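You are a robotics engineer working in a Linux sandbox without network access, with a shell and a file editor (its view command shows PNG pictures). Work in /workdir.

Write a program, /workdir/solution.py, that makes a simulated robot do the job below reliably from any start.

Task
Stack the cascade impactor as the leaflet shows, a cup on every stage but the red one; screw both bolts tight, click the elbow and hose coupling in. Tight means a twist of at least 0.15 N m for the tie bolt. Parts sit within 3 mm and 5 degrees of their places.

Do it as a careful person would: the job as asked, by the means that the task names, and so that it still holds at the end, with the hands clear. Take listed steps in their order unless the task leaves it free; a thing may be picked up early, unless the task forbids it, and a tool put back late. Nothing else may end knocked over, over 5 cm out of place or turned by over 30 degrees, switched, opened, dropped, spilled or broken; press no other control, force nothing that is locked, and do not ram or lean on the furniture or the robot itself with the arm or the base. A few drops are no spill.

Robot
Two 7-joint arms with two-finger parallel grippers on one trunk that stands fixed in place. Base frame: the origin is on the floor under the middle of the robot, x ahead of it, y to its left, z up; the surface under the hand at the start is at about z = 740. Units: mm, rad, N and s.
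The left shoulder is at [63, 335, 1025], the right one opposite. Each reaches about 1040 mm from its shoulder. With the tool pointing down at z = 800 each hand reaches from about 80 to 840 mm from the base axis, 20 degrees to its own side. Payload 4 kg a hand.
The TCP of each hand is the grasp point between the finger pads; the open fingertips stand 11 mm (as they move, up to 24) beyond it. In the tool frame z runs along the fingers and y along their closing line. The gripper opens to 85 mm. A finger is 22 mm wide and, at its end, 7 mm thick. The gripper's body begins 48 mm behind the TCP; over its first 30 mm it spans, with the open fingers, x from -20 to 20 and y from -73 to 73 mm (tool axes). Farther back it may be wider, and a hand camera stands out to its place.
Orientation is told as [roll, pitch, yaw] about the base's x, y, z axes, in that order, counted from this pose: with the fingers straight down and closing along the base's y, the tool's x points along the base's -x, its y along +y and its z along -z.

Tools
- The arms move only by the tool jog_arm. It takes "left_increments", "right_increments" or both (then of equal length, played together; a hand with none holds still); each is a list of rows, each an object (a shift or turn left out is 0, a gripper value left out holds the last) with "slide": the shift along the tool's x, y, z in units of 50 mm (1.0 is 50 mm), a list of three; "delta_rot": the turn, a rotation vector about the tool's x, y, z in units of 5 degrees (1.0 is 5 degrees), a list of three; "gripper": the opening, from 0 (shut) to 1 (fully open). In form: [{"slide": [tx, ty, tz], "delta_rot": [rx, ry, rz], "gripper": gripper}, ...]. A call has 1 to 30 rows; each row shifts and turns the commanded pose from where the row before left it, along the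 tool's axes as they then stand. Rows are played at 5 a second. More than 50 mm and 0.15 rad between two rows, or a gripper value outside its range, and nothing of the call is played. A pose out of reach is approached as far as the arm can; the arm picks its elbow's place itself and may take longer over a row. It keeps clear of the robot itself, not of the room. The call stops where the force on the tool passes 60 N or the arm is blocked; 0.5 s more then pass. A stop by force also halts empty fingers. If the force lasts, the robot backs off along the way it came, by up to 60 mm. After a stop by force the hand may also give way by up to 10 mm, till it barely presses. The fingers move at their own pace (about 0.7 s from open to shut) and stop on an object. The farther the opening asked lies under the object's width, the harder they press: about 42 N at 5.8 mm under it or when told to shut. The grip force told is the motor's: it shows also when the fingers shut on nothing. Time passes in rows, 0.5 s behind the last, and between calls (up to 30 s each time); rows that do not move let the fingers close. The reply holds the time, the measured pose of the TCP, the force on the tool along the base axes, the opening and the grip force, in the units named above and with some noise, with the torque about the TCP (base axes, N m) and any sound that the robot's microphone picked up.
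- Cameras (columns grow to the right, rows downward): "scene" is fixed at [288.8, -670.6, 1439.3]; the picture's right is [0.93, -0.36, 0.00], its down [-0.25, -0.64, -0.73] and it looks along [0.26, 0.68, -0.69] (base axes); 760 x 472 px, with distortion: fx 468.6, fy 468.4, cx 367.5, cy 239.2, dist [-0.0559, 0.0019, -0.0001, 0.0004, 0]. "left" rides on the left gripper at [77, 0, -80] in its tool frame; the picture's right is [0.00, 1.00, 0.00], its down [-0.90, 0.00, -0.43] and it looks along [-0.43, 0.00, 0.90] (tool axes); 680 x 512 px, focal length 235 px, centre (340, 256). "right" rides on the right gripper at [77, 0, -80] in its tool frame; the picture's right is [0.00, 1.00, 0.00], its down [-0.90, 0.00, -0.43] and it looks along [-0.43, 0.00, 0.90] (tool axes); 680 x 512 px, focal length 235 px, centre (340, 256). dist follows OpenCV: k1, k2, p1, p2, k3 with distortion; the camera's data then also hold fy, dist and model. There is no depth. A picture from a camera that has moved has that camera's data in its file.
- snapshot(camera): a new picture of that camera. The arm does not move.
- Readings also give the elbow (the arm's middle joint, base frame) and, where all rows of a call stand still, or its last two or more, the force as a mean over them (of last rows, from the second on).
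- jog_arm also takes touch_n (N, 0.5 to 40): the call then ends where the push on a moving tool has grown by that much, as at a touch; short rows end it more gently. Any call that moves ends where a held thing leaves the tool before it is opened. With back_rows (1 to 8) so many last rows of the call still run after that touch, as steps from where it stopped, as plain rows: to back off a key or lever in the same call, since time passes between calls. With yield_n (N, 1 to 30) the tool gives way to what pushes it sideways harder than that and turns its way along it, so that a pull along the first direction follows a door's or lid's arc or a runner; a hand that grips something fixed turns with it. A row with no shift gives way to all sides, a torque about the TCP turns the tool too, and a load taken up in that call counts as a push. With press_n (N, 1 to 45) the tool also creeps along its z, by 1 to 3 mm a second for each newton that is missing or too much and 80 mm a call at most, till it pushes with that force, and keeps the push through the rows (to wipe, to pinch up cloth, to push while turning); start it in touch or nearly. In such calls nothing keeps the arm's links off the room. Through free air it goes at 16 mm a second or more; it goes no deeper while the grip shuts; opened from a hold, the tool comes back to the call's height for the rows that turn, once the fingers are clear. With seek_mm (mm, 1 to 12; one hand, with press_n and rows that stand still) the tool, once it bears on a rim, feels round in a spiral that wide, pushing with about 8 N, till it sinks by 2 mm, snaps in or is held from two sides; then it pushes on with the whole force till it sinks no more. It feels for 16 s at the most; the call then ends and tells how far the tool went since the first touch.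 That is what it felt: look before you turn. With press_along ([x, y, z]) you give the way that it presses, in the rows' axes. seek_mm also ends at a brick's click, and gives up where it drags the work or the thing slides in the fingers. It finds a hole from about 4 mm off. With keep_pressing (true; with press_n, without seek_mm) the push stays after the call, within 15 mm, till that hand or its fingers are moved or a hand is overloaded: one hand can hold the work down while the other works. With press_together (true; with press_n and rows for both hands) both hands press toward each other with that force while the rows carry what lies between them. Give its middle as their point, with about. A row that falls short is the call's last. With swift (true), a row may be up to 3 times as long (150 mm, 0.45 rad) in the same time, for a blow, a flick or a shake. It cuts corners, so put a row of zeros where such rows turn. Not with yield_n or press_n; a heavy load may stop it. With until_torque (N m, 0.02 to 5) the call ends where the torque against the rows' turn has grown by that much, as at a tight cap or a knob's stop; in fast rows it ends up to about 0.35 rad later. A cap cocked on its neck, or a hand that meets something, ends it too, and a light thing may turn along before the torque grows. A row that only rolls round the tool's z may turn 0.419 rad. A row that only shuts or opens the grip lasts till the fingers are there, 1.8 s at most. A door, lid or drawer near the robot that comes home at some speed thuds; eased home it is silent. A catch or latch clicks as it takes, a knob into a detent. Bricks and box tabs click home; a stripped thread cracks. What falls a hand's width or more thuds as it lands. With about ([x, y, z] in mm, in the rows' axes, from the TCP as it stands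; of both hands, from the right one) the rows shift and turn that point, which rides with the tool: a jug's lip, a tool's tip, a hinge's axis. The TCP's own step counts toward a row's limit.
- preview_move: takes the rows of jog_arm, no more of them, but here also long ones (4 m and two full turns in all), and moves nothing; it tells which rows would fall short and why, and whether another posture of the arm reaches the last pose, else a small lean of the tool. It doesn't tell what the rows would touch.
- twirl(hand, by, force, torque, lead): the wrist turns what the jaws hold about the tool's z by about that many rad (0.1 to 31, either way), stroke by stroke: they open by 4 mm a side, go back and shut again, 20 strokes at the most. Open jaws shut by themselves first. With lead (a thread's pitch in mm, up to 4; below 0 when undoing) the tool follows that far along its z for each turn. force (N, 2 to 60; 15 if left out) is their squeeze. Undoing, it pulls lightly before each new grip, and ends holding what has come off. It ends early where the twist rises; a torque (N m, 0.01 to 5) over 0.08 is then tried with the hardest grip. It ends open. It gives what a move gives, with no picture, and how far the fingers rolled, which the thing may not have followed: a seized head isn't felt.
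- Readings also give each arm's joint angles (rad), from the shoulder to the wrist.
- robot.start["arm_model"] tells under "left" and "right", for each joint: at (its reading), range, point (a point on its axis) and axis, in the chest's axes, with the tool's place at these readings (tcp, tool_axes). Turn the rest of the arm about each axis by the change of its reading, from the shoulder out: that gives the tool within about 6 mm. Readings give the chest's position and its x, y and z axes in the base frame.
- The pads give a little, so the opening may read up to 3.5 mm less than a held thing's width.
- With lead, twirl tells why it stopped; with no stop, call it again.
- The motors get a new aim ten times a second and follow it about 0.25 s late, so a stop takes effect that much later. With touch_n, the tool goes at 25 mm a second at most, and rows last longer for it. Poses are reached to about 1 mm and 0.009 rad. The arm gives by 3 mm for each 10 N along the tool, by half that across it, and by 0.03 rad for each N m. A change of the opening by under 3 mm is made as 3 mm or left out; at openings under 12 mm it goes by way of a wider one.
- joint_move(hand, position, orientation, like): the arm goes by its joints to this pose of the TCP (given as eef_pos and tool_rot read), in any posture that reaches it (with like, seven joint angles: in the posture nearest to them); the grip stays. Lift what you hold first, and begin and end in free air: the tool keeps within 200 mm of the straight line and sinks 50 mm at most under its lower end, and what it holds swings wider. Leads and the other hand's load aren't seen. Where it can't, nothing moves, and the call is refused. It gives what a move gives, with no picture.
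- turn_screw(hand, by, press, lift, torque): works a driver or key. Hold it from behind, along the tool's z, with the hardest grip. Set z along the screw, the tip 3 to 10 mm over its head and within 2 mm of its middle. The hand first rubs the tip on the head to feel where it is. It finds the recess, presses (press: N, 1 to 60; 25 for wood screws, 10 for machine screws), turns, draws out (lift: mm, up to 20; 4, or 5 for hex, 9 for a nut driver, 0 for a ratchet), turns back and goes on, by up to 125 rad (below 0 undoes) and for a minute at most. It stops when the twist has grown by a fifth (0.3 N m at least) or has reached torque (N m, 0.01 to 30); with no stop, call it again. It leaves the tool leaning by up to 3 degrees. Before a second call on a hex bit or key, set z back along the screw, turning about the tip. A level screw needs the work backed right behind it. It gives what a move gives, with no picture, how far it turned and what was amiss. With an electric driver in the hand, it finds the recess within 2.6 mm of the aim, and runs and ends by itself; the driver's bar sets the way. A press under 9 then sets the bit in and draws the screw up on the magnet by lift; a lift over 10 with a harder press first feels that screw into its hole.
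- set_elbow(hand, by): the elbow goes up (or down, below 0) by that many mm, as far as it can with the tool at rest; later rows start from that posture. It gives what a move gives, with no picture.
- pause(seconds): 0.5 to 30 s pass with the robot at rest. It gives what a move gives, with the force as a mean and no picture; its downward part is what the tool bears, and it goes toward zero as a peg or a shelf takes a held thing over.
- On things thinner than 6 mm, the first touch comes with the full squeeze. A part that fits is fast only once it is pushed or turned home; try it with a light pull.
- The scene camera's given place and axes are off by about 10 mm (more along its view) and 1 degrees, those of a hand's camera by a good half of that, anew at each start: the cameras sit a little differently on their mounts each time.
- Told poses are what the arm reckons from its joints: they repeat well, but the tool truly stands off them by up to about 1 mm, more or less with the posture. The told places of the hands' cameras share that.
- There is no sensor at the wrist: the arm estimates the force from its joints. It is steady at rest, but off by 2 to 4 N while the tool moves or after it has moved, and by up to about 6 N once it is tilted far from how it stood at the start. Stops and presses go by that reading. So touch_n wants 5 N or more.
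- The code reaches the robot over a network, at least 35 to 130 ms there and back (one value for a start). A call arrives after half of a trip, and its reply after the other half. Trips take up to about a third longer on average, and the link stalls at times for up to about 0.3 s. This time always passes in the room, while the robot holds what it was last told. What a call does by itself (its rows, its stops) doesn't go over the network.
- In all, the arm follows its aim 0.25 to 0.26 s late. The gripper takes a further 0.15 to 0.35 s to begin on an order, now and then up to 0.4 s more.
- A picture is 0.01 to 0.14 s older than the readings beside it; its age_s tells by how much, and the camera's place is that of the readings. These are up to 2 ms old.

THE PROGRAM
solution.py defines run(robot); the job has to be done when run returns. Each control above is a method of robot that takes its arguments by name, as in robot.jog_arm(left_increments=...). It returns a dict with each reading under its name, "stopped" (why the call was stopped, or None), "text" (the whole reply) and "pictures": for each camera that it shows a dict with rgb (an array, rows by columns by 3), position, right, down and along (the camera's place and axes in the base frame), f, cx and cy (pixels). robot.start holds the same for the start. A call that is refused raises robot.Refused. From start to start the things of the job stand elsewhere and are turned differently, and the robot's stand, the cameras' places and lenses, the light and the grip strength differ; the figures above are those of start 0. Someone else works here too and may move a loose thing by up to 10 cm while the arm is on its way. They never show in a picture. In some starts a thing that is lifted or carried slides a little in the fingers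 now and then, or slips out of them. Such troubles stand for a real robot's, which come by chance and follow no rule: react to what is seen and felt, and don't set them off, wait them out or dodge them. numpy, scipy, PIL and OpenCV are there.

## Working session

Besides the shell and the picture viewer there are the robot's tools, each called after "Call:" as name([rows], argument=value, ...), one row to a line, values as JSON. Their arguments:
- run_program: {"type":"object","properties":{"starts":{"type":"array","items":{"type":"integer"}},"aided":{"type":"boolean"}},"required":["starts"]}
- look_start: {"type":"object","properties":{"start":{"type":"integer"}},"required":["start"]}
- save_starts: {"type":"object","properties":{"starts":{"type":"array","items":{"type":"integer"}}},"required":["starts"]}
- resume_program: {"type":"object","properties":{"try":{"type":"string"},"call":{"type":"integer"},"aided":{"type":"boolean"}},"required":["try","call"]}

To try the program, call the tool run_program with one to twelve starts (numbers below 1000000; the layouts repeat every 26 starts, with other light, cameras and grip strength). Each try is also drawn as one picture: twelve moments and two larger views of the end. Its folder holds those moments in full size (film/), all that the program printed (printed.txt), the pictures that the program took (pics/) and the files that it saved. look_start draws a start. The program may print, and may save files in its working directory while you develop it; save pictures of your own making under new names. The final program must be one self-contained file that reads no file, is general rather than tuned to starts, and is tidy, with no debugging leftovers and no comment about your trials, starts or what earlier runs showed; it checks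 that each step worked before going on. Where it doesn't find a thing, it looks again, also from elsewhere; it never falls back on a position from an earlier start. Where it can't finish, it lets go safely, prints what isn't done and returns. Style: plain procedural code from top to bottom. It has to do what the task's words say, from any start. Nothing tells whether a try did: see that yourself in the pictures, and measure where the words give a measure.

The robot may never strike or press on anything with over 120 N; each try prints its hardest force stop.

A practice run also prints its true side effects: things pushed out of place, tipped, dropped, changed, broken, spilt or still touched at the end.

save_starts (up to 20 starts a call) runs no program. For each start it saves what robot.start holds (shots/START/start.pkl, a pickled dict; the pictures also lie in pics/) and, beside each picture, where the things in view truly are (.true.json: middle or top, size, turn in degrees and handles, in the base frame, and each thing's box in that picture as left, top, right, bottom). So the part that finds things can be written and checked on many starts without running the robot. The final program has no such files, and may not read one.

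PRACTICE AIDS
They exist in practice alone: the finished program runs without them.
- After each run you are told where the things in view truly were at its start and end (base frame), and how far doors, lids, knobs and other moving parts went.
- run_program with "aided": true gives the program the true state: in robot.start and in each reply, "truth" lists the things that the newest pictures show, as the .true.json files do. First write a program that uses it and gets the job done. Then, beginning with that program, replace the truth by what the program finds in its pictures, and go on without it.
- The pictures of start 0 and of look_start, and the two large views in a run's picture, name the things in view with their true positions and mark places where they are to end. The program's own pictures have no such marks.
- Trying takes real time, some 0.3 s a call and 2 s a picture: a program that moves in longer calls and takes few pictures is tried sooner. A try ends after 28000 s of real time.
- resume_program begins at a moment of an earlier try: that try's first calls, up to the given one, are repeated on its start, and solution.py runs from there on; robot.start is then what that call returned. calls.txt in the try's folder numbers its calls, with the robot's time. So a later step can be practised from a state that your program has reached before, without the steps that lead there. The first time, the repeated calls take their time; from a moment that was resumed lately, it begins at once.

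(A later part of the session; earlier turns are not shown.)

```bash
cd /workdir; cat dev/p1.py
```

```text
"""Assemble the cascade impactor: stages and cups, inlet cone, tie bolts, elbow and hose coupling.

Lengths are in mm and places in the base frame. A pose is a pair (position, rotation matrix).
Parts are found by fitting their outlines to the edges in the pictures of the hand cameras.
"""
import cv2
import numpy as np
from scipy.optimize import least_squares, linear_sum_assignment
from scipy.spatial import cKDTree
from scipy.spatial.transform import Rotation

UP = np.array([0.0, 0.0, 1.0])
SIDE = {"left": 1, "right": -1}
WORK_AREA = np.array([[380.0, -640.0], [940.0, 640.0]])
LOOKOUTS = [(480, 300), (630, 300), (630, 90), (480, 90)]
OTHER_LOOKOUTS = [(560, 400), (690, 200), (560, 10), (430, 200)]
HOVER = 24.0
RELEASE = 11.0

STAGES = ["black", "purple", "blue", "green", "yellow", "orange", "red"]
CUPS = [f"cup {number}" for number in range(1, 7)]
PUSH_FITS = ["elbow", "coupling"]
HUES = {"purple": 268, "blue": 220, "green": 145, "yellow": 50, "orange": 24, "red": 0}
STAGE_PITCH = 19.0
CUP_SEAT = 20.0
ELBOW_SEAT = 45.5
BOLT_SEAT, BOLT_HOME, THREAD_PITCH = 28.0, 22.0, 1.0
COUPLING_SEAT = -11.0
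BASE_SEAT = 30.0
POST_Y, POST_TOP = 46.0, 30.0
SOCKET = np.array([-37.0, -63.8, 28.0])
KNOB_TOP = 186.0
RACK_TOP = 45.0
RACK_PLACES = {"bolt 1": (0, 5), "bolt 2": (60, 5), "coupling": (115, 35), "elbow": (170, 33)}


def ear(sign):
    """The top outline of one slotted ear of the cone."""
    corners = [(27, 11.5), (59, 11.5), (59, 4), (42.5, 4), (42.5, -4), (59, -4), (59, -11.5), (27, -11.5)]
    return [(across, sign * out, 26) for out, across in corners]


def rectangle(x0, x1, y0, y1, z):
    return [(x0, y0, z), (x1, y0, z), (x1, y1, z), (x0, y1, z), (x0, y0, z)]


def arch(x):
    """The upper half of the elbow's blue mouth, x in front of its axis."""
    return [(x, 13.4 * np.cos(angle), 56 + 13.4 * np.sin(angle)) for angle in np.linspace(0.3, np.pi - 0.3, 7)]


# Each shape stands on its origin. rings: (x, y, radius, z); lines: chains of points;
# rods: solid cylinders (x, y, radius, bottom, top); bores: (radius, floor) on the axis.
SHAPES = {
    "stage": dict(rings=[(0, 0, 28, 18.3), (0, 0, 20.1, 25), (0, 0, 22.9, 24.2), (0, 0, 28, 0.6), (0, 0, 19.4, 19.6)],
                  rods=[(0, 0, 28, 0.6, 18.3), (0, 0, 22.9, 18.3, 24.6)], bores=[(19.9, 19.4)]),
    "filled stage": dict(rings=[(0, 0, 28, 18.3), (0, 0, 22.9, 24.2), (0, 0, 28, 0.6)],
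                         rods=[(0, 0, 28, 0.6, 18.3), (0, 0, 22.9, 18.3, 24.6)], humps=[(0, 0, 19, 24, 32.5)]),
    "cup": dict(rings=[(0, 0, 19, 13), (0, 0, 17.4, 13), (0, 0, 18.8, 0.6), (0, 0, 17.3, 2)],
                rods=[(0, 0, 19, 0.6, 13)], bores=[(17.4, 1.8)]),
    "cone": dict(rings=[(0, 0, 14, 58), (0, 0, 9.2, 58), (0, 0, 28, 26), (0, 0, 28, 0.6)], lines=[ear(1), ear(-1)],
                 rods=[(0, 0, 28, 0.6, 26), (0, 0, 14, 45, 58)], humps=[(0, 0, 21, 26, 35), (0, 0, 14, 35, 45)]),
    "base": dict(rings=[(0, 0, 22.3, 35.5), (0, 0, 28, BASE_SEAT)]
                 + [(0, s * POST_Y, r, POST_TOP) for s in (1, -1) for r in (10, 6.2)]
                 + [(*SOCKET[:2], r, SOCKET[2]) for r in (9, 4.3)],
                 lines=[rectangle(-52, 52, -80, 80, 13)],
                 rods=[(0, 0, 28, 13, BASE_SEAT)],
                 humps=[(0, 0, 22.8, 30, 35.3), (0, POST_Y, 10, 13, POST_TOP), (0, -POST_Y, 10, 13, POST_TOP)]),
    "bolt": dict(rings=[(0, 0, 12, KNOB_TOP), (0, 0, 12, KNOB_TOP - 12), (0, 0, 3, 0.3)],
                 rods=[(0, 0, 3, 0, KNOB_TOP - 16), (0, 0, 12, KNOB_TOP - 12, KNOB_TOP)]),
    "knob": dict(rings=[(0, 0, 12, KNOB_TOP), (0, 0, 12, KNOB_TOP - 12)], rods=[(0, 0, 12, KNOB_TOP - 12, KNOB_TOP)]),
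    "coupling": dict(rings=[(0, 0, 8.7, 24.4), (0, 0, 3.7, 39.4), (0, 0, 8.7, 10), (0, 0, 3.8, 0.3)],
                     rods=[(0, 0, 8.7, 10, 24.4), (0, 0, 4.5, 24.4, 37.4), (0, 0, 3.8, 0, 10)]),
    "sunk coupling": dict(rings=[(0, 0, 8.7, 24.4), (0, 0, 3.7, 39.4), (0, 0, 8.7, 10)],
                          rods=[(0, 0, 8.7, 10, 24.4), (0, 0, 4.5, 24.4, 37.4)]),
    "socket": dict(rings=[(0, 0, 9, 0), (0, 0, 4.3, 0), (0, 0, 9, -15)], rods=[(0, 0, 9, -15, 0)]),
    "elbow": dict(rings=[(0, 0, 16, 16), (0, 0, 16, 12)],
                  lines=[rectangle(-13.7, 13.7, -13.7, 13.7, 69.8), arch(27), arch(42)]
                  + [[(x0, s * r, 56), (x1, s * r, 56)] for s in (1, -1) for x0, x1, r in ((15, 27, 11), (27, 42, 13.4))],
                  humps=[(0, 0, 14.5, 42, 69), (0, 0, 11, 16, 42), (0, 0, 16, 12, 16), (28, 0, 11, 45, 62)]),
    "rack": dict(lines=[rectangle(-25, 195, -35, 35, RACK_TOP)]),
}

# Bulk to keep clear of, as upright prisms: (x, y, half length, half width, rounding, bottom, top).
BODIES = {
    "stage": [(0, 0, 0, 0, 28, 0, 25)],
    "cup": [(0, 0, 0, 0, 19, 0, 13)],
    "cone": [(0, 0, 0, 0, 28, 0, 28), (0, 0, 0, 0, 21, 28, 37), (0, 0, 0, 0, 14, 37, 58), (0, 0, 11.5, 59, 0, 17, 26)],
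    "socket": [(0, 0, 0, 0, 9, -15, 0)],
    "base": [(0, 0, 52, 80, 0, 0, 13), (0, 0, 0, 0, 28, 13, 35),
             (0, POST_Y, 0, 0, 10, 13, POST_TOP), (0, -POST_Y, 0, 0, 10, 13, POST_TOP)],
    "bolt": [(0, 0, 0, 0, 3, 0, KNOB_TOP - 16), (0, 0, 0, 0, 12, KNOB_TOP - 16, KNOB_TOP)],
    "coupling": [(0, 0, 0, 0, 8.3, 0, 40)],
    "elbow": [(0, 0, 0, 0, 17, 0, 70), (28, 0, 14, 14, 0, 40, 72)],
    "rack": [(85, 0, 110, 35, 0, 0, RACK_TOP)],
}

# How each kind is held. width: between the pads; opening: on the way in; low: the fingers' lowest corner
# above the part's origin; lift: what frees it; rise: to look at it; entry: how deep it goes into its place; looks: in how many
# turns about its axis it looks alike; turns and tilts: the hand's choices, in degrees.
GRIPS = {
    "stage": dict(width=56, opening=76, low=4, lift=25, rise=55, entry=6, looks=24, turns=[0], tilts=range(0, 41, 5)),
    "cup": dict(width=38, opening=58, low=5.2, lift=25, rise=55, entry=5.5, looks=24, turns=[0], tilts=range(0, 41, 5)),
    "cone": dict(width=28, opening=50, low=45, lift=25, rise=55, entry=6, looks=2, turns=range(0, 180, 10), tilts=range(0, 41, 5)),
    "bolt": dict(width=24, opening=44, low=176, lift=52, rise=30, entry=2, looks=24, turns=[0], tilts=range(0, 31, 5)),
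    "elbow": dict(width=28, opening=50, low=47, lift=28, rise=45, entry=12.5, looks=1, turns=[180], tilts=range(0, 36, 5)),
    "coupling": dict(width=16.5, opening=36, low=14, lift=25, rise=50, entry=11, looks=24, turns=[0], tilts=range(-25, -14, 5)),
}

# Headings, from the base's own, in which the camera sees past the stack to a post or the socket.
CLEAR_VIEW = {"bolt": 0.0, "coupling": -np.pi / 2}

arms = {hand: dict(mount=np.zeros(6), held=None) for hand in SIDE}
world = dict(table=740.0)
parts = {}
stack = []


def spin(vector):
    return Rotation.from_rotvec(vector).as_matrix()


def unit(vectors):
    return vectors / np.maximum(np.linalg.norm(vectors, axis=-1, keepdims=True), 1e-9)


def fingertip(gap):
    """How far the fingertips stand beyond the TCP at this opening."""
    return np.sqrt(57.5 ** 2 - (gap / 2 - 5.5) ** 2) - 33


# ---------------------------------------------------------------- pictures

def find_edges(rgb):
    """Edge points to a fraction of a pixel, with their normals and a weight from 0 to 1."""
    smooth = cv2.GaussianBlur(rgb.astype(np.float32), (0, 0), 0.7)
    gx, gy = cv2.Scharr(smooth, -1, 1, 0), cv2.Scharr(smooth, -1, 0, 1)
    xx, xy, yy = (gx * gx).sum(2), (gx * gy).sum(2), (gy * gy).sum(2)
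    angle = 0.5 * np.arctan2(2 * xy, xx - yy)
    strength = np.sqrt(xx + yy + np.hypot(xx - yy, 2 * xy))
    strength /= max(np.percentile(strength, 40), 30)
    nu, nv = np.cos(angle), np.sin(angle)
    v, u = np.indices(strength.shape, dtype=np.float32)
    ahead = cv2.remap(strength, u + nu, v + nv, cv2.INTER_CUBIC)
    behind = cv2.remap(strength, u - nu, v - nv, cv2.INTER_CUBIC)
    peak = (strength > np.maximum(ahead, behind)) & (strength > 2.5)
    ahead, behind, strength = ahead[peak], behind[peak], strength[peak]
    normals = np.c_[nu[peak], nv[peak]].astype(float)
    shift = 0.5 * (behind - ahead) / (behind + ahead - 2 * strength)
    return np.c_[u[peak], v[peak]] + shift[:, None] * normals, normals, strength ** 2 / (strength ** 2 + 16)


def edge_keys(pixels, normals):
    """Search keys that lie close together for edges of like place and direction."""
    nu, nv = normals[..., 0], normals[..., 1]
    return np.concatenate([pixels, 3 * np.stack([nu * nu - nv * nv, 2 * nu * nv], -1)], -1)


def place_camera(view, mount):
    """The view with its camera moved by a mount correction (shift and turn in the tool's axes)."""
    tool = view["tool"][1]
    return dict(view, eye=view["told_eye"] + tool @ mount[:3], axes=spin(tool @ mount[3:]) @ view["told_axes"])


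def project(view, points):
    local = (points - view["eye"]) @ view["axes"]
    return view["centre"] + view["f"] * local[..., :2] / np.maximum(local[..., 2:], 1)


def onto_plane(view, pixels, height):
    rays = np.c_[(pixels - view["centre"]) / view["f"], np.ones(len(pixels))] @ view["axes"].T
    return view["eye"] + rays * ((height - view["eye"][2]) / np.minimum(rays[:, 2:], -1e-3))


def open_area(view):
    """A mask of the pixels that the hand itself does not cover."""
    mask = np.ones(view["rgb"].shape[:2], np.uint8)
    half, tip = view["gap"] / 2, fingertip(view["gap"])
    blocks = [(11, half, half + 7, tip - 38, tip), (11, half + 6, half + 17, tip - 45, tip - 15),
              (17, half + 3, half + 32, tip - 60, tip - 38), (19, 22, 75, -60, tip - 55), (19, 0, 75, -60, -48)]
    for x, y0, y1, z0, z1 in blocks:
        for sign in (1, -1):
            corners = np.array([(a, sign * b, c) for a in (x, -x) for b in (y0, y1) for c in (z0, z1)])
            pixels = project(view, view["tool"][0] + corners @ view["tool"][1].T)
            cv2.fillConvexPoly(mask, cv2.convexHull(np.round(pixels).astype(np.int32)), 0)
    mask[:3] = mask[-3:] = mask[:, :3] = mask[:, -3:] = 0
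    return mask


def make_view(picture, tool, gap, mount):
    left, _, right = np.linalg.svd(np.array([picture["right"], picture["down"], picture["along"]], float).T)
    rgb = np.asarray(picture["rgb"])
    pixels, normals, weights = find_edges(rgb)
    view = dict(rgb=rgb, f=picture["f"], centre=np.array([picture["cx"], picture["cy"]]) - 0.5,
                told_eye=np.array(picture["position"], float), told_axes=left @ right, tool=tool, gap=gap,
                pixels=pixels, normals=normals, weights=weights, tree=cKDTree(edge_keys(pixels, normals)))
    view = place_camera(view, mount)
    return dict(view, open=open_area(view))


def sample(image, pixels):
    u, v = np.round(pixels).astype(int).T
    return image[np.clip(v, 0, image.shape[0] - 1), np.clip(u, 0, image.shape[1] - 1)]


def slanting(view):
    """Whether the camera looks so flatly that it cannot well tell farther from lower."""
    return view["axes"][2, 2] > -0.8


# ---------------------------------------------------------------- outlines

def circle(radius, height, count=24):
    angles = np.linspace(0, 2 * np.pi, count, endpoint=False)
    return np.c_[radius * np.cos(angles), radius * np.sin(angles), np.full(count, height)]


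def outline(shape, eye, spacing=2.0):
    """Points and directions of the edges that show from eye, all in the shape's own axes."""
    points, tangents = [], []
    for x, y, radius, z in shape.get("rings", []):
        ring = circle(radius, 0, int(2 * np.pi * radius / spacing) + 6)
        points.append(ring + (x, y, z))
        tangents.append(np.cross(UP, ring) / radius)
    chains = list(shape.get("lines", []))
    for x, y, radius, bottom, top in shape.get("rods", []):
        away = eye[:2] - (x, y)
        if np.linalg.norm(away) > 1.2 * radius:
            for sign in (1, -1):
                angle = np.arctan2(away[1], away[0]) + sign * np.arccos(radius / np.linalg.norm(away))
                chains.append([(x + radius * np.cos(angle), y + radius * np.sin(angle), z) for z in (bottom, top)])
    for chain in chains:
        for start, end in zip(np.array(chain[:-1], float), np.array(chain[1:], float)):
            seen_length = np.linalg.norm(np.cross(end - start, unit(eye - (start + end) / 2)))
            count = int(seen_length / spacing) + 1
            along = (np.arange(count)[:, None] + 0.5) / count
            points.append(start + along * (end - start))
            tangents.append(np.tile(unit(end - start), (len(along), 1)))
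    points, tangents = np.concatenate(points), np.concatenate(tangents)
    probes = points[:, None] + unit(eye - points)[:, None] * np.geomspace(0.8, 200, 28)[:, None]
    solid = np.zeros(probes.shape[:2], bool)
    for x, y, radius, bottom, top in shape.get("rods", []) + shape.get("humps", []):
        solid |= (np.hypot(probes[..., 0] - x, probes[..., 1] - y) < radius - 0.15) \
            & (probes[..., 2] > bottom) & (probes[..., 2] < top)
    for radius, floor in shape.get("bores", []):
        solid &= (np.hypot(probes[..., 0], probes[..., 1]) > radius + 0.15) | (probes[..., 2] < floor)
    seen = ~solid.any(1)
    return points[seen], tangents[seen]


def shown_outline(view, shape, pose):
    """The outline in the base frame, less what the hand covers, and the share of it that is left."""
    position, rotation = pose
    points, tangents = outline(shape, (view["eye"] - position) @ rotation)
    points, tangents = position + points @ rotation.T, tangents @ rotation.T
    shown = sample(view["open"], project(view, points)).astype(bool) | shape.get("uncovered", False)
    return points[shown], tangents[shown], shown.mean()


def match_edges(view, points, tangents, slack):
    """For outline points: how far off the nearest like edge lies (px), the match's weight, and the normal."""
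    pixels = project(view, points)
    along = unit(project(view, points + 0.1 * tangents) - pixels)
    normals = np.stack([along[..., 1], -along[..., 0]], -1)
    distance, index = view["tree"].query(edge_keys(pixels, normals), distance_upper_bound=2.0 + 2 * slack)
    index = np.minimum(index, len(view["pixels"]) - 1)
    offset = ((view["pixels"][index] - pixels) * normals).sum(-1)
    rest = np.minimum(distance, 50) ** 2 - offset ** 2
    weight = view["weights"][index] * np.exp(-0.5 * (offset / slack) ** 2 - np.maximum(rest, 0) / 6)
    return offset, weight * np.isfinite(distance), normals


def best_shift(views, shape, pose, shifts):
    """The one of these shifts under which the outline meets the most edges."""
    score = np.zeros(len(shifts))
    for view in views:
        points, tangents, _ = shown_outline(view, shape, pose)
        every = len(points) // 90 + 1
        if len(points):
            score += match_edges(view, points[::every] + shifts[:, None], tangents[::every], 1.0)[1].sum(1) * every
    return pose[0] + shifts[score.argmax()], pose[1]


def grid(step, x, y, z=0):
    axes = [np.arange(-int(reach / step), int(reach / step) + 1) * step for reach in (x, y, z)]
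    return np.stack(np.meshgrid(*axes), -1).reshape(-1, 3).astype(float)


def support(view, shape, pose):
    """The share of the outline that lies on edges, or None where too little of it is in view."""
    points, tangents, share = shown_outline(view, shape, pose)
    return match_edges(view, points, tangents, 0.7)[1].mean() if share > 0.55 else None


def evidence(view, shape, pose):
    """Counts the outline's points for the pose where they lie on edges and against it where they do not."""
    return match_edges(view, *shown_outline(view, shape, pose)[:2], 0.7)[1] - 0.25


def turned(pose, turn, pivot):
    return pivot + spin(turn) @ (pose[0] - pivot), spin(turn) @ pose[1]


def fit(views, shape, pose, freedom, frame=np.eye(3), pivot=(0, 0, 0)):
    """Draw the pose onto the edges.

    freedom: its likely error, as three shifts and three turns in frame's axes about a pivot in the shape.
    """
    position, rotation = pose
    scale = np.kron(np.eye(2), frame) * np.asarray(freedom, float)
    moved = np.zeros(6)
    for slack in (1.5, 1.0, 0.6):
        outlines = [shown_outline(view, shape, (position, rotation))[:2] for view in views]
        outlines = [((points - position) @ rotation, tangents @ rotation) for points, tangents in outlines]
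        for _ in range(4):
            matrix, vector = np.eye(6), -moved
            for view, (points, tangents) in zip(views, outlines):
                arm = points @ rotation.T
                offset, weight, normals = match_edges(view, position + arm, tangents @ rotation.T, slack)
                local = (position + arm - view["eye"]) @ view["axes"]
                depth = np.maximum(local[:, 2:], 1)
                pull = np.c_[normals, -(normals * local[:, :2]).sum(1) / depth[:, 0]] @ view["axes"].T * view["f"] / depth
                rows = np.c_[pull, np.cross(arm - rotation @ pivot, pull)] @ scale
                matrix = matrix + rows.T @ (rows * weight[:, None])
                vector = vector + rows.T @ (offset * weight)
            step = np.linalg.solve(matrix, vector)
            moved += step
            position, rotation = turned((position, rotation), scale[3:] @ step, position + rotation @ pivot)
            position = position + scale[:3] @ step
    return position, rotation


def edges_on_plane(views, height):
    """All edges laid onto a level plane: their places, their directions and the length each stands for."""
    spots, steps, weights = [], [], []
    for view in views:
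        keep = sample(view["open"], view["pixels"]).astype(bool)
        pixels, normals = view["pixels"][keep], view["normals"][keep]
        spots.append(onto_plane(view, pixels, height))
        steps.append(onto_plane(view, pixels + normals[:, ::-1] * (1, -1), height) - spots[-1])
        weights.append(view["weights"][keep] * np.minimum(np.linalg.norm(steps[-1], axis=1), 2.5))
    return np.concatenate(spots), unit(np.concatenate(steps)), np.concatenate(weights)


def tally(spots, weights, area):
    """The weights summed in cells of 2 mm."""
    size = ((area[1] - area[0]) / 2).astype(int) + 1
    cells = np.round((spots[:, :2] - area[0]) / 2).astype(int)
    inside = ((cells >= 0) & (cells < size)).all(1)
    sums = np.bincount(cells[inside] @ (size[1], 1), weights[inside], size.prod())
    return sums.reshape(size).astype(np.float32)


def ring_peaks(views, shape, level, count, area=WORK_AREA):
    """Places on a level where the edges vote for the middle of the shape's first two rings."""
    votes = 0
    for _, _, radius, z in shape["rings"][:2]:
        spots, directions, weights = edges_on_plane(views, level + z)
        votes = votes + sum(tally(spots + sign * radius * np.cross(UP, directions), weights, area) for sign in (1, -1))
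    votes = cv2.GaussianBlur(votes, (0, 0), 1.0) - cv2.GaussianBlur(votes, (0, 0), 4.0)
    cells = np.argwhere((votes == cv2.dilate(votes, np.ones((7, 7)))) & (votes > 0))
    cells = cells[np.argsort(-votes[tuple(cells.T)])[:count]]
    return [np.r_[area[0] + 2 * cell, level] for cell in cells]


# ---------------------------------------------------------------- camera mounts

SLIDE = (5, 5, 0, 0, 0, 0)


def finger_shape(gap):
    """The edges of the two finger pads that face the camera, in the tool's axes."""
    tip, lines = fingertip(gap), []
    for sign in (1, -1):
        pad, inner, outer = (sign * (gap / 2 + out) for out in (0.1, 1.55, 6.7))
        lines.append([(11, y, tip - back) for y, back in ((inner, 3.3), (outer, 3.3), (outer, 37.3), (inner, 37.3), (inner, 3.3))])
        lines += [[(9, pad, tip - 0.4), (-9, pad, tip - 0.4)], [(-11, pad, tip - 5), (-11, pad, tip - 37)]]
    return dict(lines=lines, uncovered=True)


def calibrate(hand, views):
    """Find how the camera sits on the hand, from its fingers and from round parts seen in several views.

    Returns the corrected views and the height of the table.
    """
    mount, table = np.zeros(6), world["table"]
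    tool = views[0]["tool"]
    shifts = grid(1.5, 13, 13, 13) @ tool[1].T
    score = np.zeros(len(shifts))
    for view in views:
        points, tangents, _ = shown_outline(view, finger_shape(view["gap"]), view["tool"])
        score += match_edges(view, points[::4] - shifts[:, None], tangents[::4], 1.5)[1].sum(1)
    mount[:3] = shifts[score.argmax()] @ tool[1]
    for _ in range(2):
        views = [place_camera(view, mount) for view in views]
        views = [dict(view, open=open_area(view)) for view in views]
        fingers, marks, sightings = [], [], []
        for number, view in enumerate(views):
            shape = finger_shape(view["gap"])
            pose = fit([view], shape, view["tool"], (3, 3, 3, 0, 0, 0))
            points, tangents, _ = shown_outline(view, shape, pose)
            offset, weight, normals = match_edges(view, points, tangents, 0.6)
            fingers.append((points - pose[0] + view["tool"][0], project(view, points) + offset[:, None] * normals,
                            normals * 0.25 * np.sqrt(weight)[:, None]))
            taken = []
            for kind, height in (("stage", 20), ("cup", 11)):
                for spot in ring_peaks([view], SHAPES[kind], table, 9):
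                    pose = fit([view], SHAPES[kind], (spot, np.eye(3)), SLIDE)
                    if (support(view, SHAPES[kind], pose) or 0) < 0.42 or any(np.linalg.norm(pose[0] - t) < 35 for t in taken):
                        continue
                    taken.append(pose[0])
                    same = [i for i, mark in enumerate(marks) if np.linalg.norm(mark - (*pose[0][:2], height)) < 8]
                    if not same:
                        marks.append(np.r_[pose[0][:2], height])
                    sightings.append((number, same[0] if same else len(marks) - 1, *project(view, pose[0] + height * UP)))
        marks, sightings = np.reshape(marks, (-1, 3)), np.reshape(sightings, (-1, 4))

        def misfit(guess):
            places = np.c_[guess[7:].reshape(-1, 2), marks[:, 2] + guess[6]]
            rest = [guess[:3] / 50, guess[3:6] / 0.08, [(guess[6] - world["table"]) / 30]]
            for number, (view, (points, pixels, normals)) in enumerate(zip(views, fingers)):
                view = place_camera(view, guess[:6])
                seen = sightings[sightings[:, 0] == number]
                rest.append((project(view, places[seen[:, 1].astype(int)]) - seen[:, 2:]).ravel())
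                rest.append(((project(view, points) - pixels) * normals).sum(1))
            return np.concatenate(rest)

        guess = np.r_[mount, table, marks[:, :2].ravel()]
        for scale in (2.0, 0.3):
            guess = least_squares(misfit, guess, loss="cauchy", f_scale=scale, x_scale="jac").x
        mount, table = guess[:6], guess[6]
    arms[hand]["mount"] = mount
    views = [place_camera(view, mount) for view in views]
    return [dict(view, open=open_area(view)) for view in views], table


# ---------------------------------------------------------------- finding the parts

def yawed(angle):
    return spin(angle * UP)


def yaw_of(rotation):
    return np.arctan2(rotation[1, 0], rotation[0, 0])


def rate(views, shape, pose):
    """The support of a pose in the views that show it best."""
    supports = sorted((s for s in (support(view, shape, pose) for view in views) if s is not None), reverse=True)
    return np.mean(supports[:max(2, (len(supports) + 1) // 2)]) if supports else 0.0


def best_yaw(views, shape, position, angles):
    return position, yawed(max(angles, key=lambda angle: rate(views, shape, (position, yawed(angle)))))


def candidates(views, kind, level, count, area=WORK_AREA):
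    """Fitted poses of a shape standing on a level, each with its rating, the best first."""
    shape, found = SHAPES[kind], []
    for spot in ring_peaks(views, shape, level, count, area):
        pose = (spot, np.eye(3))
        near = [view for view in views if sample(view["open"], project(view, (spot + shape["rings"][0][3] * UP)[None]))[0]]
        near = sorted(near, key=lambda view: np.linalg.norm(view["eye"] - spot))[:4]
        if "lines" in shape:
            pose = best_yaw(near[:2], shape, spot, np.radians(np.arange(0, 360 if kind == "base" else 180, 4)))
        pose = fit(near, shape, pose, (5, 5, 0, 0, 0, 0.1 if "lines" in shape else 0))
        found.append((rate(near, shape, pose), pose))
    found.sort(key=lambda item: -item[0])
    return [(rating, pose) for rank, (rating, pose) in enumerate(found)
            if all(np.linalg.norm(pose[0] - better[0]) > 30 for _, better in found[:rank])]


def rack_pose(rack, name):
    """Where a part stands in the rack."""
    along, height = RACK_PLACES[name]
    return rack[0] + rack[1] @ (along, 0, height), rack[1] @ yawed(-np.pi / 2)


def find_rack(views):
    """The rack's pose, from the two long edges of its top and from the parts that stand in it."""
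    spots, directions, weights = edges_on_plane(views, world["table"] + RACK_TOP)
    inside = ((spots[:, :2] > WORK_AREA[0]) & (spots[:, :2] < WORK_AREA[1])).all(1)
    middle, area = np.r_[WORK_AREA.mean(0), world["table"]], np.array([[-700.0, -700.0], [700.0, 700.0]])
    spots, directions, weights = spots[inside] - middle, directions[inside], weights[inside]
    peaks = []
    for angle in np.radians(np.arange(0, 180, 1.5)):
        axes = yawed(angle)
        lengthwise, crosswise = np.abs(directions @ axes[:, 1]) < 0.12, np.abs(directions @ axes[:, 0]) < 0.12
        sides = cv2.boxFilter(tally(spots[lengthwise] @ axes, weights[lengthwise], area), -1, (2, 110), normalize=False)
        ends = cv2.boxFilter(tally(spots[crosswise] @ axes, weights[crosswise], area), -1, (35, 3), normalize=False)
        votes = np.minimum(np.roll(sides, 17, 1), np.roll(sides, -18, 1)) + (np.roll(ends, 55, 0) + np.roll(ends, -55, 0)) / 2
        cell = np.array(np.unravel_index(votes.argmax(), votes.shape))
        peaks.append((votes.max(), middle + axes @ np.r_[area[0] + 2 * cell, 0], angle))
    found = []
    for _, centre, angle in sorted(peaks, key=lambda peak: -peak[0])[:8]:
        for axes in (yawed(angle), yawed(angle + np.pi)):
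            rack = fit(views, SHAPES["rack"], (centre - 85 * axes[:, 0], axes), (5, 5, 0, 0, 0, 0.05))
            ratings = [rate(views, SHAPES[kind_of(name)], rack_pose(rack, name)) for name in RACK_PLACES
                       if name not in stack]
            found.append((rate(views, SHAPES["rack"], rack) + np.mean(ratings), rack))
    return max(found, key=lambda item: item[0])


def kind_of(name):
    return "stage" if name in STAGES else name.split()[0]


def colour_misfit(views, position, name):
    """How unlike the named stage the most vivid pixels at this place are, in degrees of hue. Glare is left out."""
    points = position + np.concatenate([circle(28, 12), circle(25.5, 19), circle(21.5, 25), circle(12, 20)])
    colours = []
    for view in views:
        pixels = project(view, points)
        colours.append(sample(view["rgb"], pixels)[sample(view["open"], pixels).astype(bool)])
    colours = np.concatenate(colours).astype(np.float32)
    colours = colours[colours.max(1) <= max(245, np.percentile(colours.max(1), 25))]
    chroma = np.ptp(colours, axis=1)
    vividness = np.median(chroma)
    if name == "black":
        return max(vividness - 18, 0) * 1.5
    hue = cv2.cvtColor(colours[chroma >= vividness].mean(0)[None, None], cv2.COLOR_RGB2HSV)[0, 0, 0]
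    return abs((hue - HUES[name] + 180) % 360 - 180) + max(40 - vividness, 0) * 1.5
```

```bash
cd /workdir; cat dev/p2.py
```

```text
# ---------------------------------------------------------------- planning
# A stance of a hand is (x, y, z, heading, tilt): its camera is on the side of heading, and its fingers tilt that way.

def attitude(heading, tilt):
    angles = np.stack(np.broadcast_arrays(heading, -np.asarray(tilt)), -1)
    return Rotation.from_euler("ZY", angles).as_matrix() @ np.diag([1.0, -1.0, -1.0])


def pose_of(stance):
    return np.array(stance[:3], float), attitude(stance[3], stance[4])


def stance_of(pose):
    position, rotation = pose
    return np.r_[position, np.arctan2(rotation[0, 1], -rotation[1, 1]), np.arctan2(rotation[2, 0], -rotation[2, 2])]


def raised(stances, height):
    return stances + np.array([0, 0, height, 0, 0])


def wrapped(angle):
    return (angle + np.pi) % (2 * np.pi) - np.pi


def compose(outer, inner):
    return outer[0] + outer[1] @ inner[0], outer[1] @ inner[1]


def relative(outer, pose):
    return (pose[0] - outer[0]) @ outer[1], outer[1].T @ pose[1]


def hand_spheres(gap):
    """The hand's bulk as spheres (x, y, z, radius) in the tool's axes."""
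    half, tip = gap / 2, fingertip(gap)
    finger = [(x, half + 3.5, tip - back, 5.5) for x in (6, -6) for back in (5, 18, 32)]
    finger += [(0, half + 10, tip - 25, 11), (0, half + 12, -22, 17), (0, 0.6 * half + 30, -48, 19),
               (0, 0.4 * half + 37, -72, 19), (0, 20, -55, 20), (60, 22, -145, 26)]
    body = [(0, 0, z, 39) for z in range(-88, -251, -27)]
    body += [(80, 0, -80, 20), (80, 0, -98, 20), (55, 0, -100, 20), (-38, 0, -92, 18), (-38, 0, -115, 18)]
    return np.array(finger + [(x, -y, z, radius) for x, y, z, radius in finger] + body, float)


def load_spheres(name, load):
    """Points on a held part, as spheres without radius in the tool's axes."""
    ring = circle(1, 0, 8).round(6)
    points = np.concatenate([(x, y, z) + rounding * ring + np.sign(ring) * (half_x, half_y, 0)
                             for x, y, half_x, half_y, rounding, bottom, top in BODIES[kind_of(name)]
                             for z in np.linspace(bottom, top, int((top - bottom) / 30) + 2)])
    return np.c_[load[0] + points @ load[1].T, np.zeros(len(points))]


def obstacles(without=()):
    """The prisms of all known parts in the base frame, each with its yaw."""
    prisms = [(*(position + rotation @ (x, y, 0))[:2], *size, position[2] + bottom, position[2] + top, yaw_of(rotation))
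              for name, (position, rotation) in parts.items() if name not in without
              for x, y, *size, bottom, top in BODIES[kind_of(name)]]
    return np.reshape(prisms, (-1, 8))


def unknown_ground():
    """Prisms for whatever may stand beyond the area that the parts lie in."""
    (_, right), (far, left) = world.get("bounds", WORK_AREA)
    return np.array([(x, y, 500, 500, 0, 0, 2000, 0) for x, y in ((far + 600, 0), (far, left + 590), (far, right - 590))])


def distances(points, prisms):
    x, y, half_x, half_y, rounding, bottom, top, yaw = prisms.T
    dx, dy, z = points[..., :1] - x, points[..., 1:2] - y, points[..., 2:3]
    along, across = np.abs(np.cos(yaw) * dx + np.sin(yaw) * dy), np.abs(np.cos(yaw) * dy - np.sin(yaw) * dx)
    level = np.hypot(np.maximum(along - half_x, 0), np.maximum(across - half_y, 0)) - rounding
    upright = np.maximum(bottom - z, z - top)
    return np.hypot(np.maximum(level, 0), np.maximum(upright, 0)) + np.minimum(np.maximum(level, upright), 0)


def crowding(stances, spheres, prisms):
    """A cost for each stance that grows as the spheres near the prisms; a collision costs 100 or more."""
    centres = stances[:, None, :3] + spheres[:, :3] @ attitude(stances[:, 3], stances[:, 4]).transpose(0, 2, 1)
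    clearance = (distances(centres, prisms) - spheres[:, 3:]).min(1)
    return (10 * np.exp(-np.maximum(clearance, 0) / 6) + 50 * np.maximum(2 - clearance, 0)).sum(1)


def shoulder_to_wrist(hand, stances):
    fingers = attitude(stances[:, 3], stances[:, 4])[:, :, 2]
    return stances[:, :3] - 309.5 * fingers - (60, 335 * SIDE[hand], 1025), fingers


def strain(hand, stances):
    """A cost for each stance that grows as the arm nears its full stretch, a straight wrist or the end of its roll."""
    reach, fingers = shoulder_to_wrist(hand, stances)
    length, bearing = np.linalg.norm(reach, axis=1), np.arctan2(reach[:, 1], reach[:, 0])
    forearm = np.arccos(np.clip((length ** 2 + 314 ** 2 - 421 ** 2) / (628 * length), -1, 1)) - np.arcsin(reach[:, 2] / length)
    bend = np.arctan2(-fingers[:, 2], fingers[:, 0] * np.cos(bearing) + fingers[:, 1] * np.sin(bearing)) - forearm
    roll = np.abs(stances[:, 3] - bearing)
    return (np.maximum(length - 685, 0) / 12) ** 2 + 20 * np.maximum(length - 724, 0) \
        + 20 * np.maximum(0.5 - bend, 0) + 600 * np.maximum(0.28 - bend, 0) + 500 * np.maximum(roll - 2.3, 0)


def effort(hand, stances):
    """The strain, and a liking for an upright hand that points away from its shoulder and keeps off the other arm."""
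    bearing = np.arctan2(stances[:, 1] - 335 * SIDE[hand], stances[:, 0] - 60)
    crossing = np.maximum(-SIDE[hand] * stances[:, 1] - 60, 0) * np.maximum(700 - stances[:, 0], 0)
    return strain(hand, stances) + 0.7 * (stances[:, 3] - bearing) ** 2 + 4 * stances[:, 4] ** 2 + (crossing / 6000) ** 2


def planned_load(kind, tilt, turn):
    """The pose of an upright part in the tool's axes when it is held with this tilt and turn."""
    grip, rotation = GRIPS[kind], attitude(0, tilt)
    corner = np.array([-11 * np.cos(tilt) * (1 - abs(tilt)) * np.copysign(1, tilt), 0, grip["low"]])
    tcp = corner + rotation @ (11 * np.copysign(1, tilt), 0, -fingertip(grip["width"]))
    return relative((tcp, rotation), (np.zeros(3), yawed(turn)))


def holding_stances(kind, load, pose):
    """The stances that hold a load upright at a pose, one for each turn in which the part looks the same."""
    tilt = np.arctan2(load[1][0, 2], -load[1][2, 2])
    looks = GRIPS[kind]["looks"]
    headings = wrapped(yaw_of(pose[1]) - yaw_of(attitude(0, tilt) @ load[1]) + 2 * np.pi * np.arange(looks) / looks)
    return np.c_[pose[0] - attitude(headings, tilt) @ load[0], headings, np.full(looks, tilt)]


def standoff(kind, stances):
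    """From where the hand looks at both the part it holds and the place for it."""
    stances = raised(stances, HOVER)
    if kind == "bolt":
        stances[:, :3] -= 70 * parts["base"][1][:, 0]
    elif kind != "coupling":
        stances[:, :2] -= 65 * np.c_[np.cos(stances[:, 3]), np.sin(stances[:, 3])]
    return stances


def best_pick(hand, name, load):
    kind, prisms = kind_of(name), np.r_[obstacles([name]), unknown_ground()]
    grip = GRIPS[kind]
    stances, spheres = holding_stances(kind, load, parts[name]), hand_spheres(grip["opening"])
    costs = effort(hand, stances) + strain(hand, raised(stances, max(grip["rise"], grip["lift"]))) \
        + np.max([crowding(raised(stances, share * grip["rise"]), spheres, prisms) for share in (0, 0.5, 1)], axis=0)
    return costs.min(), stances[costs.argmin()]


def best_put(hand, name, load, goal):
    kind = kind_of(name)
    grip, prisms = GRIPS[kind], obstacles([name] + stack[-2:] * (kind in ("stage", "cup")))
    stances, spheres = holding_stances(kind, load, goal), hand_spheres(grip["width"] + RELEASE)
    others = [standoff(kind, stances), raised(stances, grip["rise"])]
    if kind == "bolt":
        others.append(stances + np.r_[0.7 * (goal[0] - parts["base"][0])[:2], HOVER, 0, 0])
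    costs = effort(hand, stances) + np.max([strain(hand, each) for each in others], axis=0) \
        + np.max([crowding(each, spheres, prisms) for each in (stances, *others)], axis=0)
    if kind in CLEAR_VIEW:
        costs += 40 * np.maximum(np.abs(wrapped(stances[:, 3] - yaw_of(goal[1]) - CLEAR_VIEW[kind])) - 0.4, 0) ** 2
    if kind == "bolt":
        costs += 60 * np.maximum(stances[:, 4] - 0.2, 0)
    return costs.min(), stances[costs.argmin()]


def plan_grip(name, goal):
    """The cheapest way to bring a part to its goal: (cost, hand, load, stance to pick it in)."""
    kind, choices = kind_of(name), []
    for hand in SIDE:
        for tilt in np.radians(GRIPS[kind]["tilts"]):
            for turn in np.radians(GRIPS[kind]["turns"]):
                load = planned_load(kind, tilt, turn)
                cost, stance = best_pick(hand, name, load)
                if cost < min((choice[0] for choice in choices), default=np.inf):
                    choices.append((cost + best_put(hand, name, load, goal)[0], hand, load, stance))
    return min(choices, key=lambda choice: choice[0])


def between(corners, spacing=20):
    """Stances all along a way."""
    counts = [int(np.linalg.norm((end - start) * (1, 1, 1, 100, 200)) / spacing) + 1 for start, end in zip(corners, corners[1:])]
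    return np.concatenate([np.linspace(start, end, count + 1)[1:] for start, end, count in zip(corners, corners[1:], counts)])


def plan_way(hand, goal, opening):
    """The corners of a short and clear way from where the hand is to a stance: up, across and down."""
    arm, start = arms[hand], stance_of(arms[hand]["aim"])
    spheres, prisms = hand_spheres(max(opening, arm["gap"])), obstacles([arm["held"]])
    if arm["held"]:
        spheres = np.r_[spheres, load_spheres(arm["held"], arm["load"])]
    other = arms["left" if hand == "right" else "right"]["pose"][0]
    prisms = np.r_[prisms, [(*other[:2], 0, 0, 90, other[2] - 30, 2000, 0)]]
    lowest = min((spheres[:, :3] @ attitude(0, stance[4])[2] - spheres[:, 3]).min() for stance in (start, goal))
    floor = max(world["table"] + 65 - lowest, min(start[2], goal[2]))
    ways = [[start, goal]] if np.linalg.norm(goal[:2] - start[:2]) < 40 or min(start[2], goal[2]) >= floor + 1e-3 else []
    for height in floor + np.arange(0, 270, 30):
        first, last = (np.r_[stance[:2], max(stance[2], height), stance[3:]] for stance in (start, goal))
        ways.append([start, first, last, goal])
        for aside in np.r_[circle(90, 0, 8), circle(180, 0, 8)]:
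            middle = (first + last) / 2 + np.r_[aside, 0, 0]
            middle[1:3] = np.clip(middle[1], *world.get("bounds", WORK_AREA)[:, 1]), max(first[2], last[2])
            ways.append([start, first, middle, last, goal])
    best = (np.inf, None)
    for length, way in sorted(((np.linalg.norm(np.diff(way, axis=0)[:, :3], axis=1).sum(), way) for way in ways), key=lambda item: item[0]):
        stances = between(way)
        cost = length / 50 + strain(hand, stances).max()
        if cost < best[0]:
            cost += crowding(stances, spheres, prisms).sum()
        if cost < best[0]:
            best = (cost, way[1:])
    if best[0] > 60: print("    way cost", round(best[0]), np.round(best[1], 2).tolist())  # DBG
    return best[1]


# ---------------------------------------------------------------- moving

def read(reply):
    """Keep the readings of a reply."""
    for hand, arm in arms.items():
        rotation = Rotation.from_euler("xyz", reply[hand + "_tool_rot"]).as_matrix() @ np.diag([-1.0, 1.0, -1.0])
        arm.update(pose=(np.array(reply[hand + "_eef_pos"], float), rotation), gap=reply[hand + "_finger_gap"],
                   force=np.array(reply[hand + "_wrist_force"], float), roll=reply[hand + "_joint angles"][6])
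    world["reply"] = reply  # DBG
    return reply


def jog(robot, hand, rows, **options):
    """Play rows. Raises RuntimeError where a held part is lost or the arm is stopped unasked."""
    arm = arms[hand]
    for first in range(0, len(rows), 30):
        reply = read(robot.jog_arm(**{hand + "_increments": rows[first:first + 30]}, **options))
        if reply["stopped"]:
            break
    name = arm["held"]
    if name and (arm["gap"] < GRIPS[kind_of(name)]["width"] - 4 or "left the tool" in (reply["stopped"] or "")):
        print("    lost at", (compose(arm["pose"], arm["load"])[0] - parts[name][0]).round(), arm["gap"])  # DBG
        arm.update(held=None, aim=arm["pose"])
        raise RuntimeError(f"{name} slipped out of the fingers")
    if reply["stopped"] and not options:
        arm["aim"] = arm["pose"]
        raise RuntimeError(f"the {hand} arm was stopped: {reply['stopped']}")
    return reply


def still(count):
    return [dict(slide=[0, 0, 0])] * count


def move(robot, hand, poses, step=35, opening=None, settle=3, **options):
    """Go through these poses in straight lines, step mm a row, and let the arm settle.

    Rows count from the commanded pose, which is not told: "aim" follows it and is drawn gently toward the readings.
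    """
    arm, rows, origin = arms[hand], [], arms[hand]["aim"][0]
    for position, rotation in poses:
        start, axes = arm["aim"]
        turn = Rotation.from_matrix(axes.T @ rotation).as_rotvec()
        count = int(np.ceil(max(np.linalg.norm(position - start) / step, np.linalg.norm(turn) / 0.12) - 0.01))
        for row in range(count):
            slide = (position - start) / count @ axes @ spin(turn * row / count)
            rows.append(dict(slide=(slide / 50).tolist(), delta_rot=(np.degrees(turn) / count / 5).tolist()))
        if count:
            arm["aim"] = (position, rotation)
            rows += still(1)
    rows += still(settle)
    if opening is not None:
        rows[0] = dict(rows[0], gripper=opening / 85)
    reply = jog(robot, hand, rows, **options)
    if reply["stopped"]:
        line = unit(arm["aim"][0] - origin)
        arm["aim"] = (origin + line * (line @ (arm["pose"][0] - origin)), arm["aim"][1])
    miss, twist = arm["pose"][0] - arm["aim"][0], Rotation.from_matrix(arm["pose"][1] @ arm["aim"][1].T).as_rotvec()
    if step < 25: print("      err", miss.round(1), (twist * 1000).round(), "touch" * bool(reply["stopped"]))  # DBG
    if settle and (np.linalg.norm(miss) > 6 or np.linalg.norm(twist) > 0.04):
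        print("    resync", hand, miss.round(1), twist.round(3))  # DBG
        arm["aim"] = arm["pose"]
    elif settle > 2 and "touch_n" not in options:
        arm["aim"] = (arm["aim"][0] + 0.25 * miss, spin(0.2 * twist) @ arm["aim"][1])
    return reply


def rise(robot, hand, height, **options):
    position, rotation = arms[hand]["aim"]
    move(robot, hand, [(position + height * UP, rotation)], **options)


def lower(robot, hand, stance, entry, beyond):
    """Sink into a stance, by feel over the last entry mm. Returns how far above it the hand ended."""
    move(robot, hand, [pose_of(raised(stance, entry + 4))], step=8)
    move(robot, hand, [pose_of(raised(stance, -beyond))], step=2.5, settle=2, touch_n=7)
    print("    end", (arms[hand]["pose"][0] - stance[:3]).round(1), arms[hand]["force"])  # DBG
    return arms[hand]["pose"][0][2] - stance[2]


def travel(robot, hand, stance, opening=None):
    """Go to a stance by a clear way, with the other hand out of it."""
    for other in SIDE:
        if other != hand:
            park(robot, other)
    arms[hand]["parked"] = False
    for _ in range(2):
        way = plan_way(hand, stance, opening or 0)
        move(robot, hand, [pose_of(corner) for corner in way], opening=opening)
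        if np.linalg.norm(arms[hand]["pose"][0] - stance[:3]) < 6:
            return
    raise RuntimeError(f"the {hand} hand does not get to {stance[:3].round()}")


def rest_stance(hand):
    return np.array([380, 290 * SIDE[hand], 1040, 0, 0.0])


def park(robot, hand):
    if not arms[hand]["parked"]:
        move(robot, hand, [pose_of(corner) for corner in plan_way(hand, rest_stance(hand), 0)], step=45, settle=0)
        read(robot.set_elbow(hand=hand, by=200))
        arms[hand]["parked"] = True


def centre_wrist(robot, hand):
    """Roll the wrist to the middle of its range, where the camera points away from the shoulder."""
    position, rotation = arms[hand]["aim"]
    roll = -SIDE[hand] * arms[hand]["roll"]
    count = int(abs(roll) / 0.4) + 1
    jog(robot, hand, [dict(delta_rot=[0, 0, np.degrees(roll) / count / 5])] * count + still(2))
    arms[hand]["aim"] = (position, rotation @ spin(roll * UP))


def unfold(robot, hand):
    arms[hand].update(aim=arms[hand]["pose"], parked=True)
    move(robot, hand, [(rest_stance(hand)[:3], arms[hand]["aim"][1])], opening=85)
    centre_wrist(robot, hand)
    move(robot, hand, [pose_of(rest_stance(hand))])
    read(robot.set_elbow(hand=hand, by=200))


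def set_fingers(robot, hand, opening):
    jog(robot, hand, [dict(gripper=max(opening, 0) / 85)])


def press(robot, hand, force, rows, **options):
    """Push straight down with a force. Returns whether something was heard to snap in."""
    down = (-UP @ arms[hand]["aim"][1]).tolist()
    reply = jog(robot, hand, still(rows), press_n=force, press_along=down, **options)
    arms[hand]["aim"] = arms[hand]["pose"]
    return "heard: snap" in reply["text"]


def look(robot, hand):
    arm = arms[hand]
    reply = robot.snapshot(camera=hand)
    world["truth"] = reply.get("truth", [])  # DBG
    return make_view(reply["pictures"][hand], arm["pose"], arm["gap"], arm["mount"])
```

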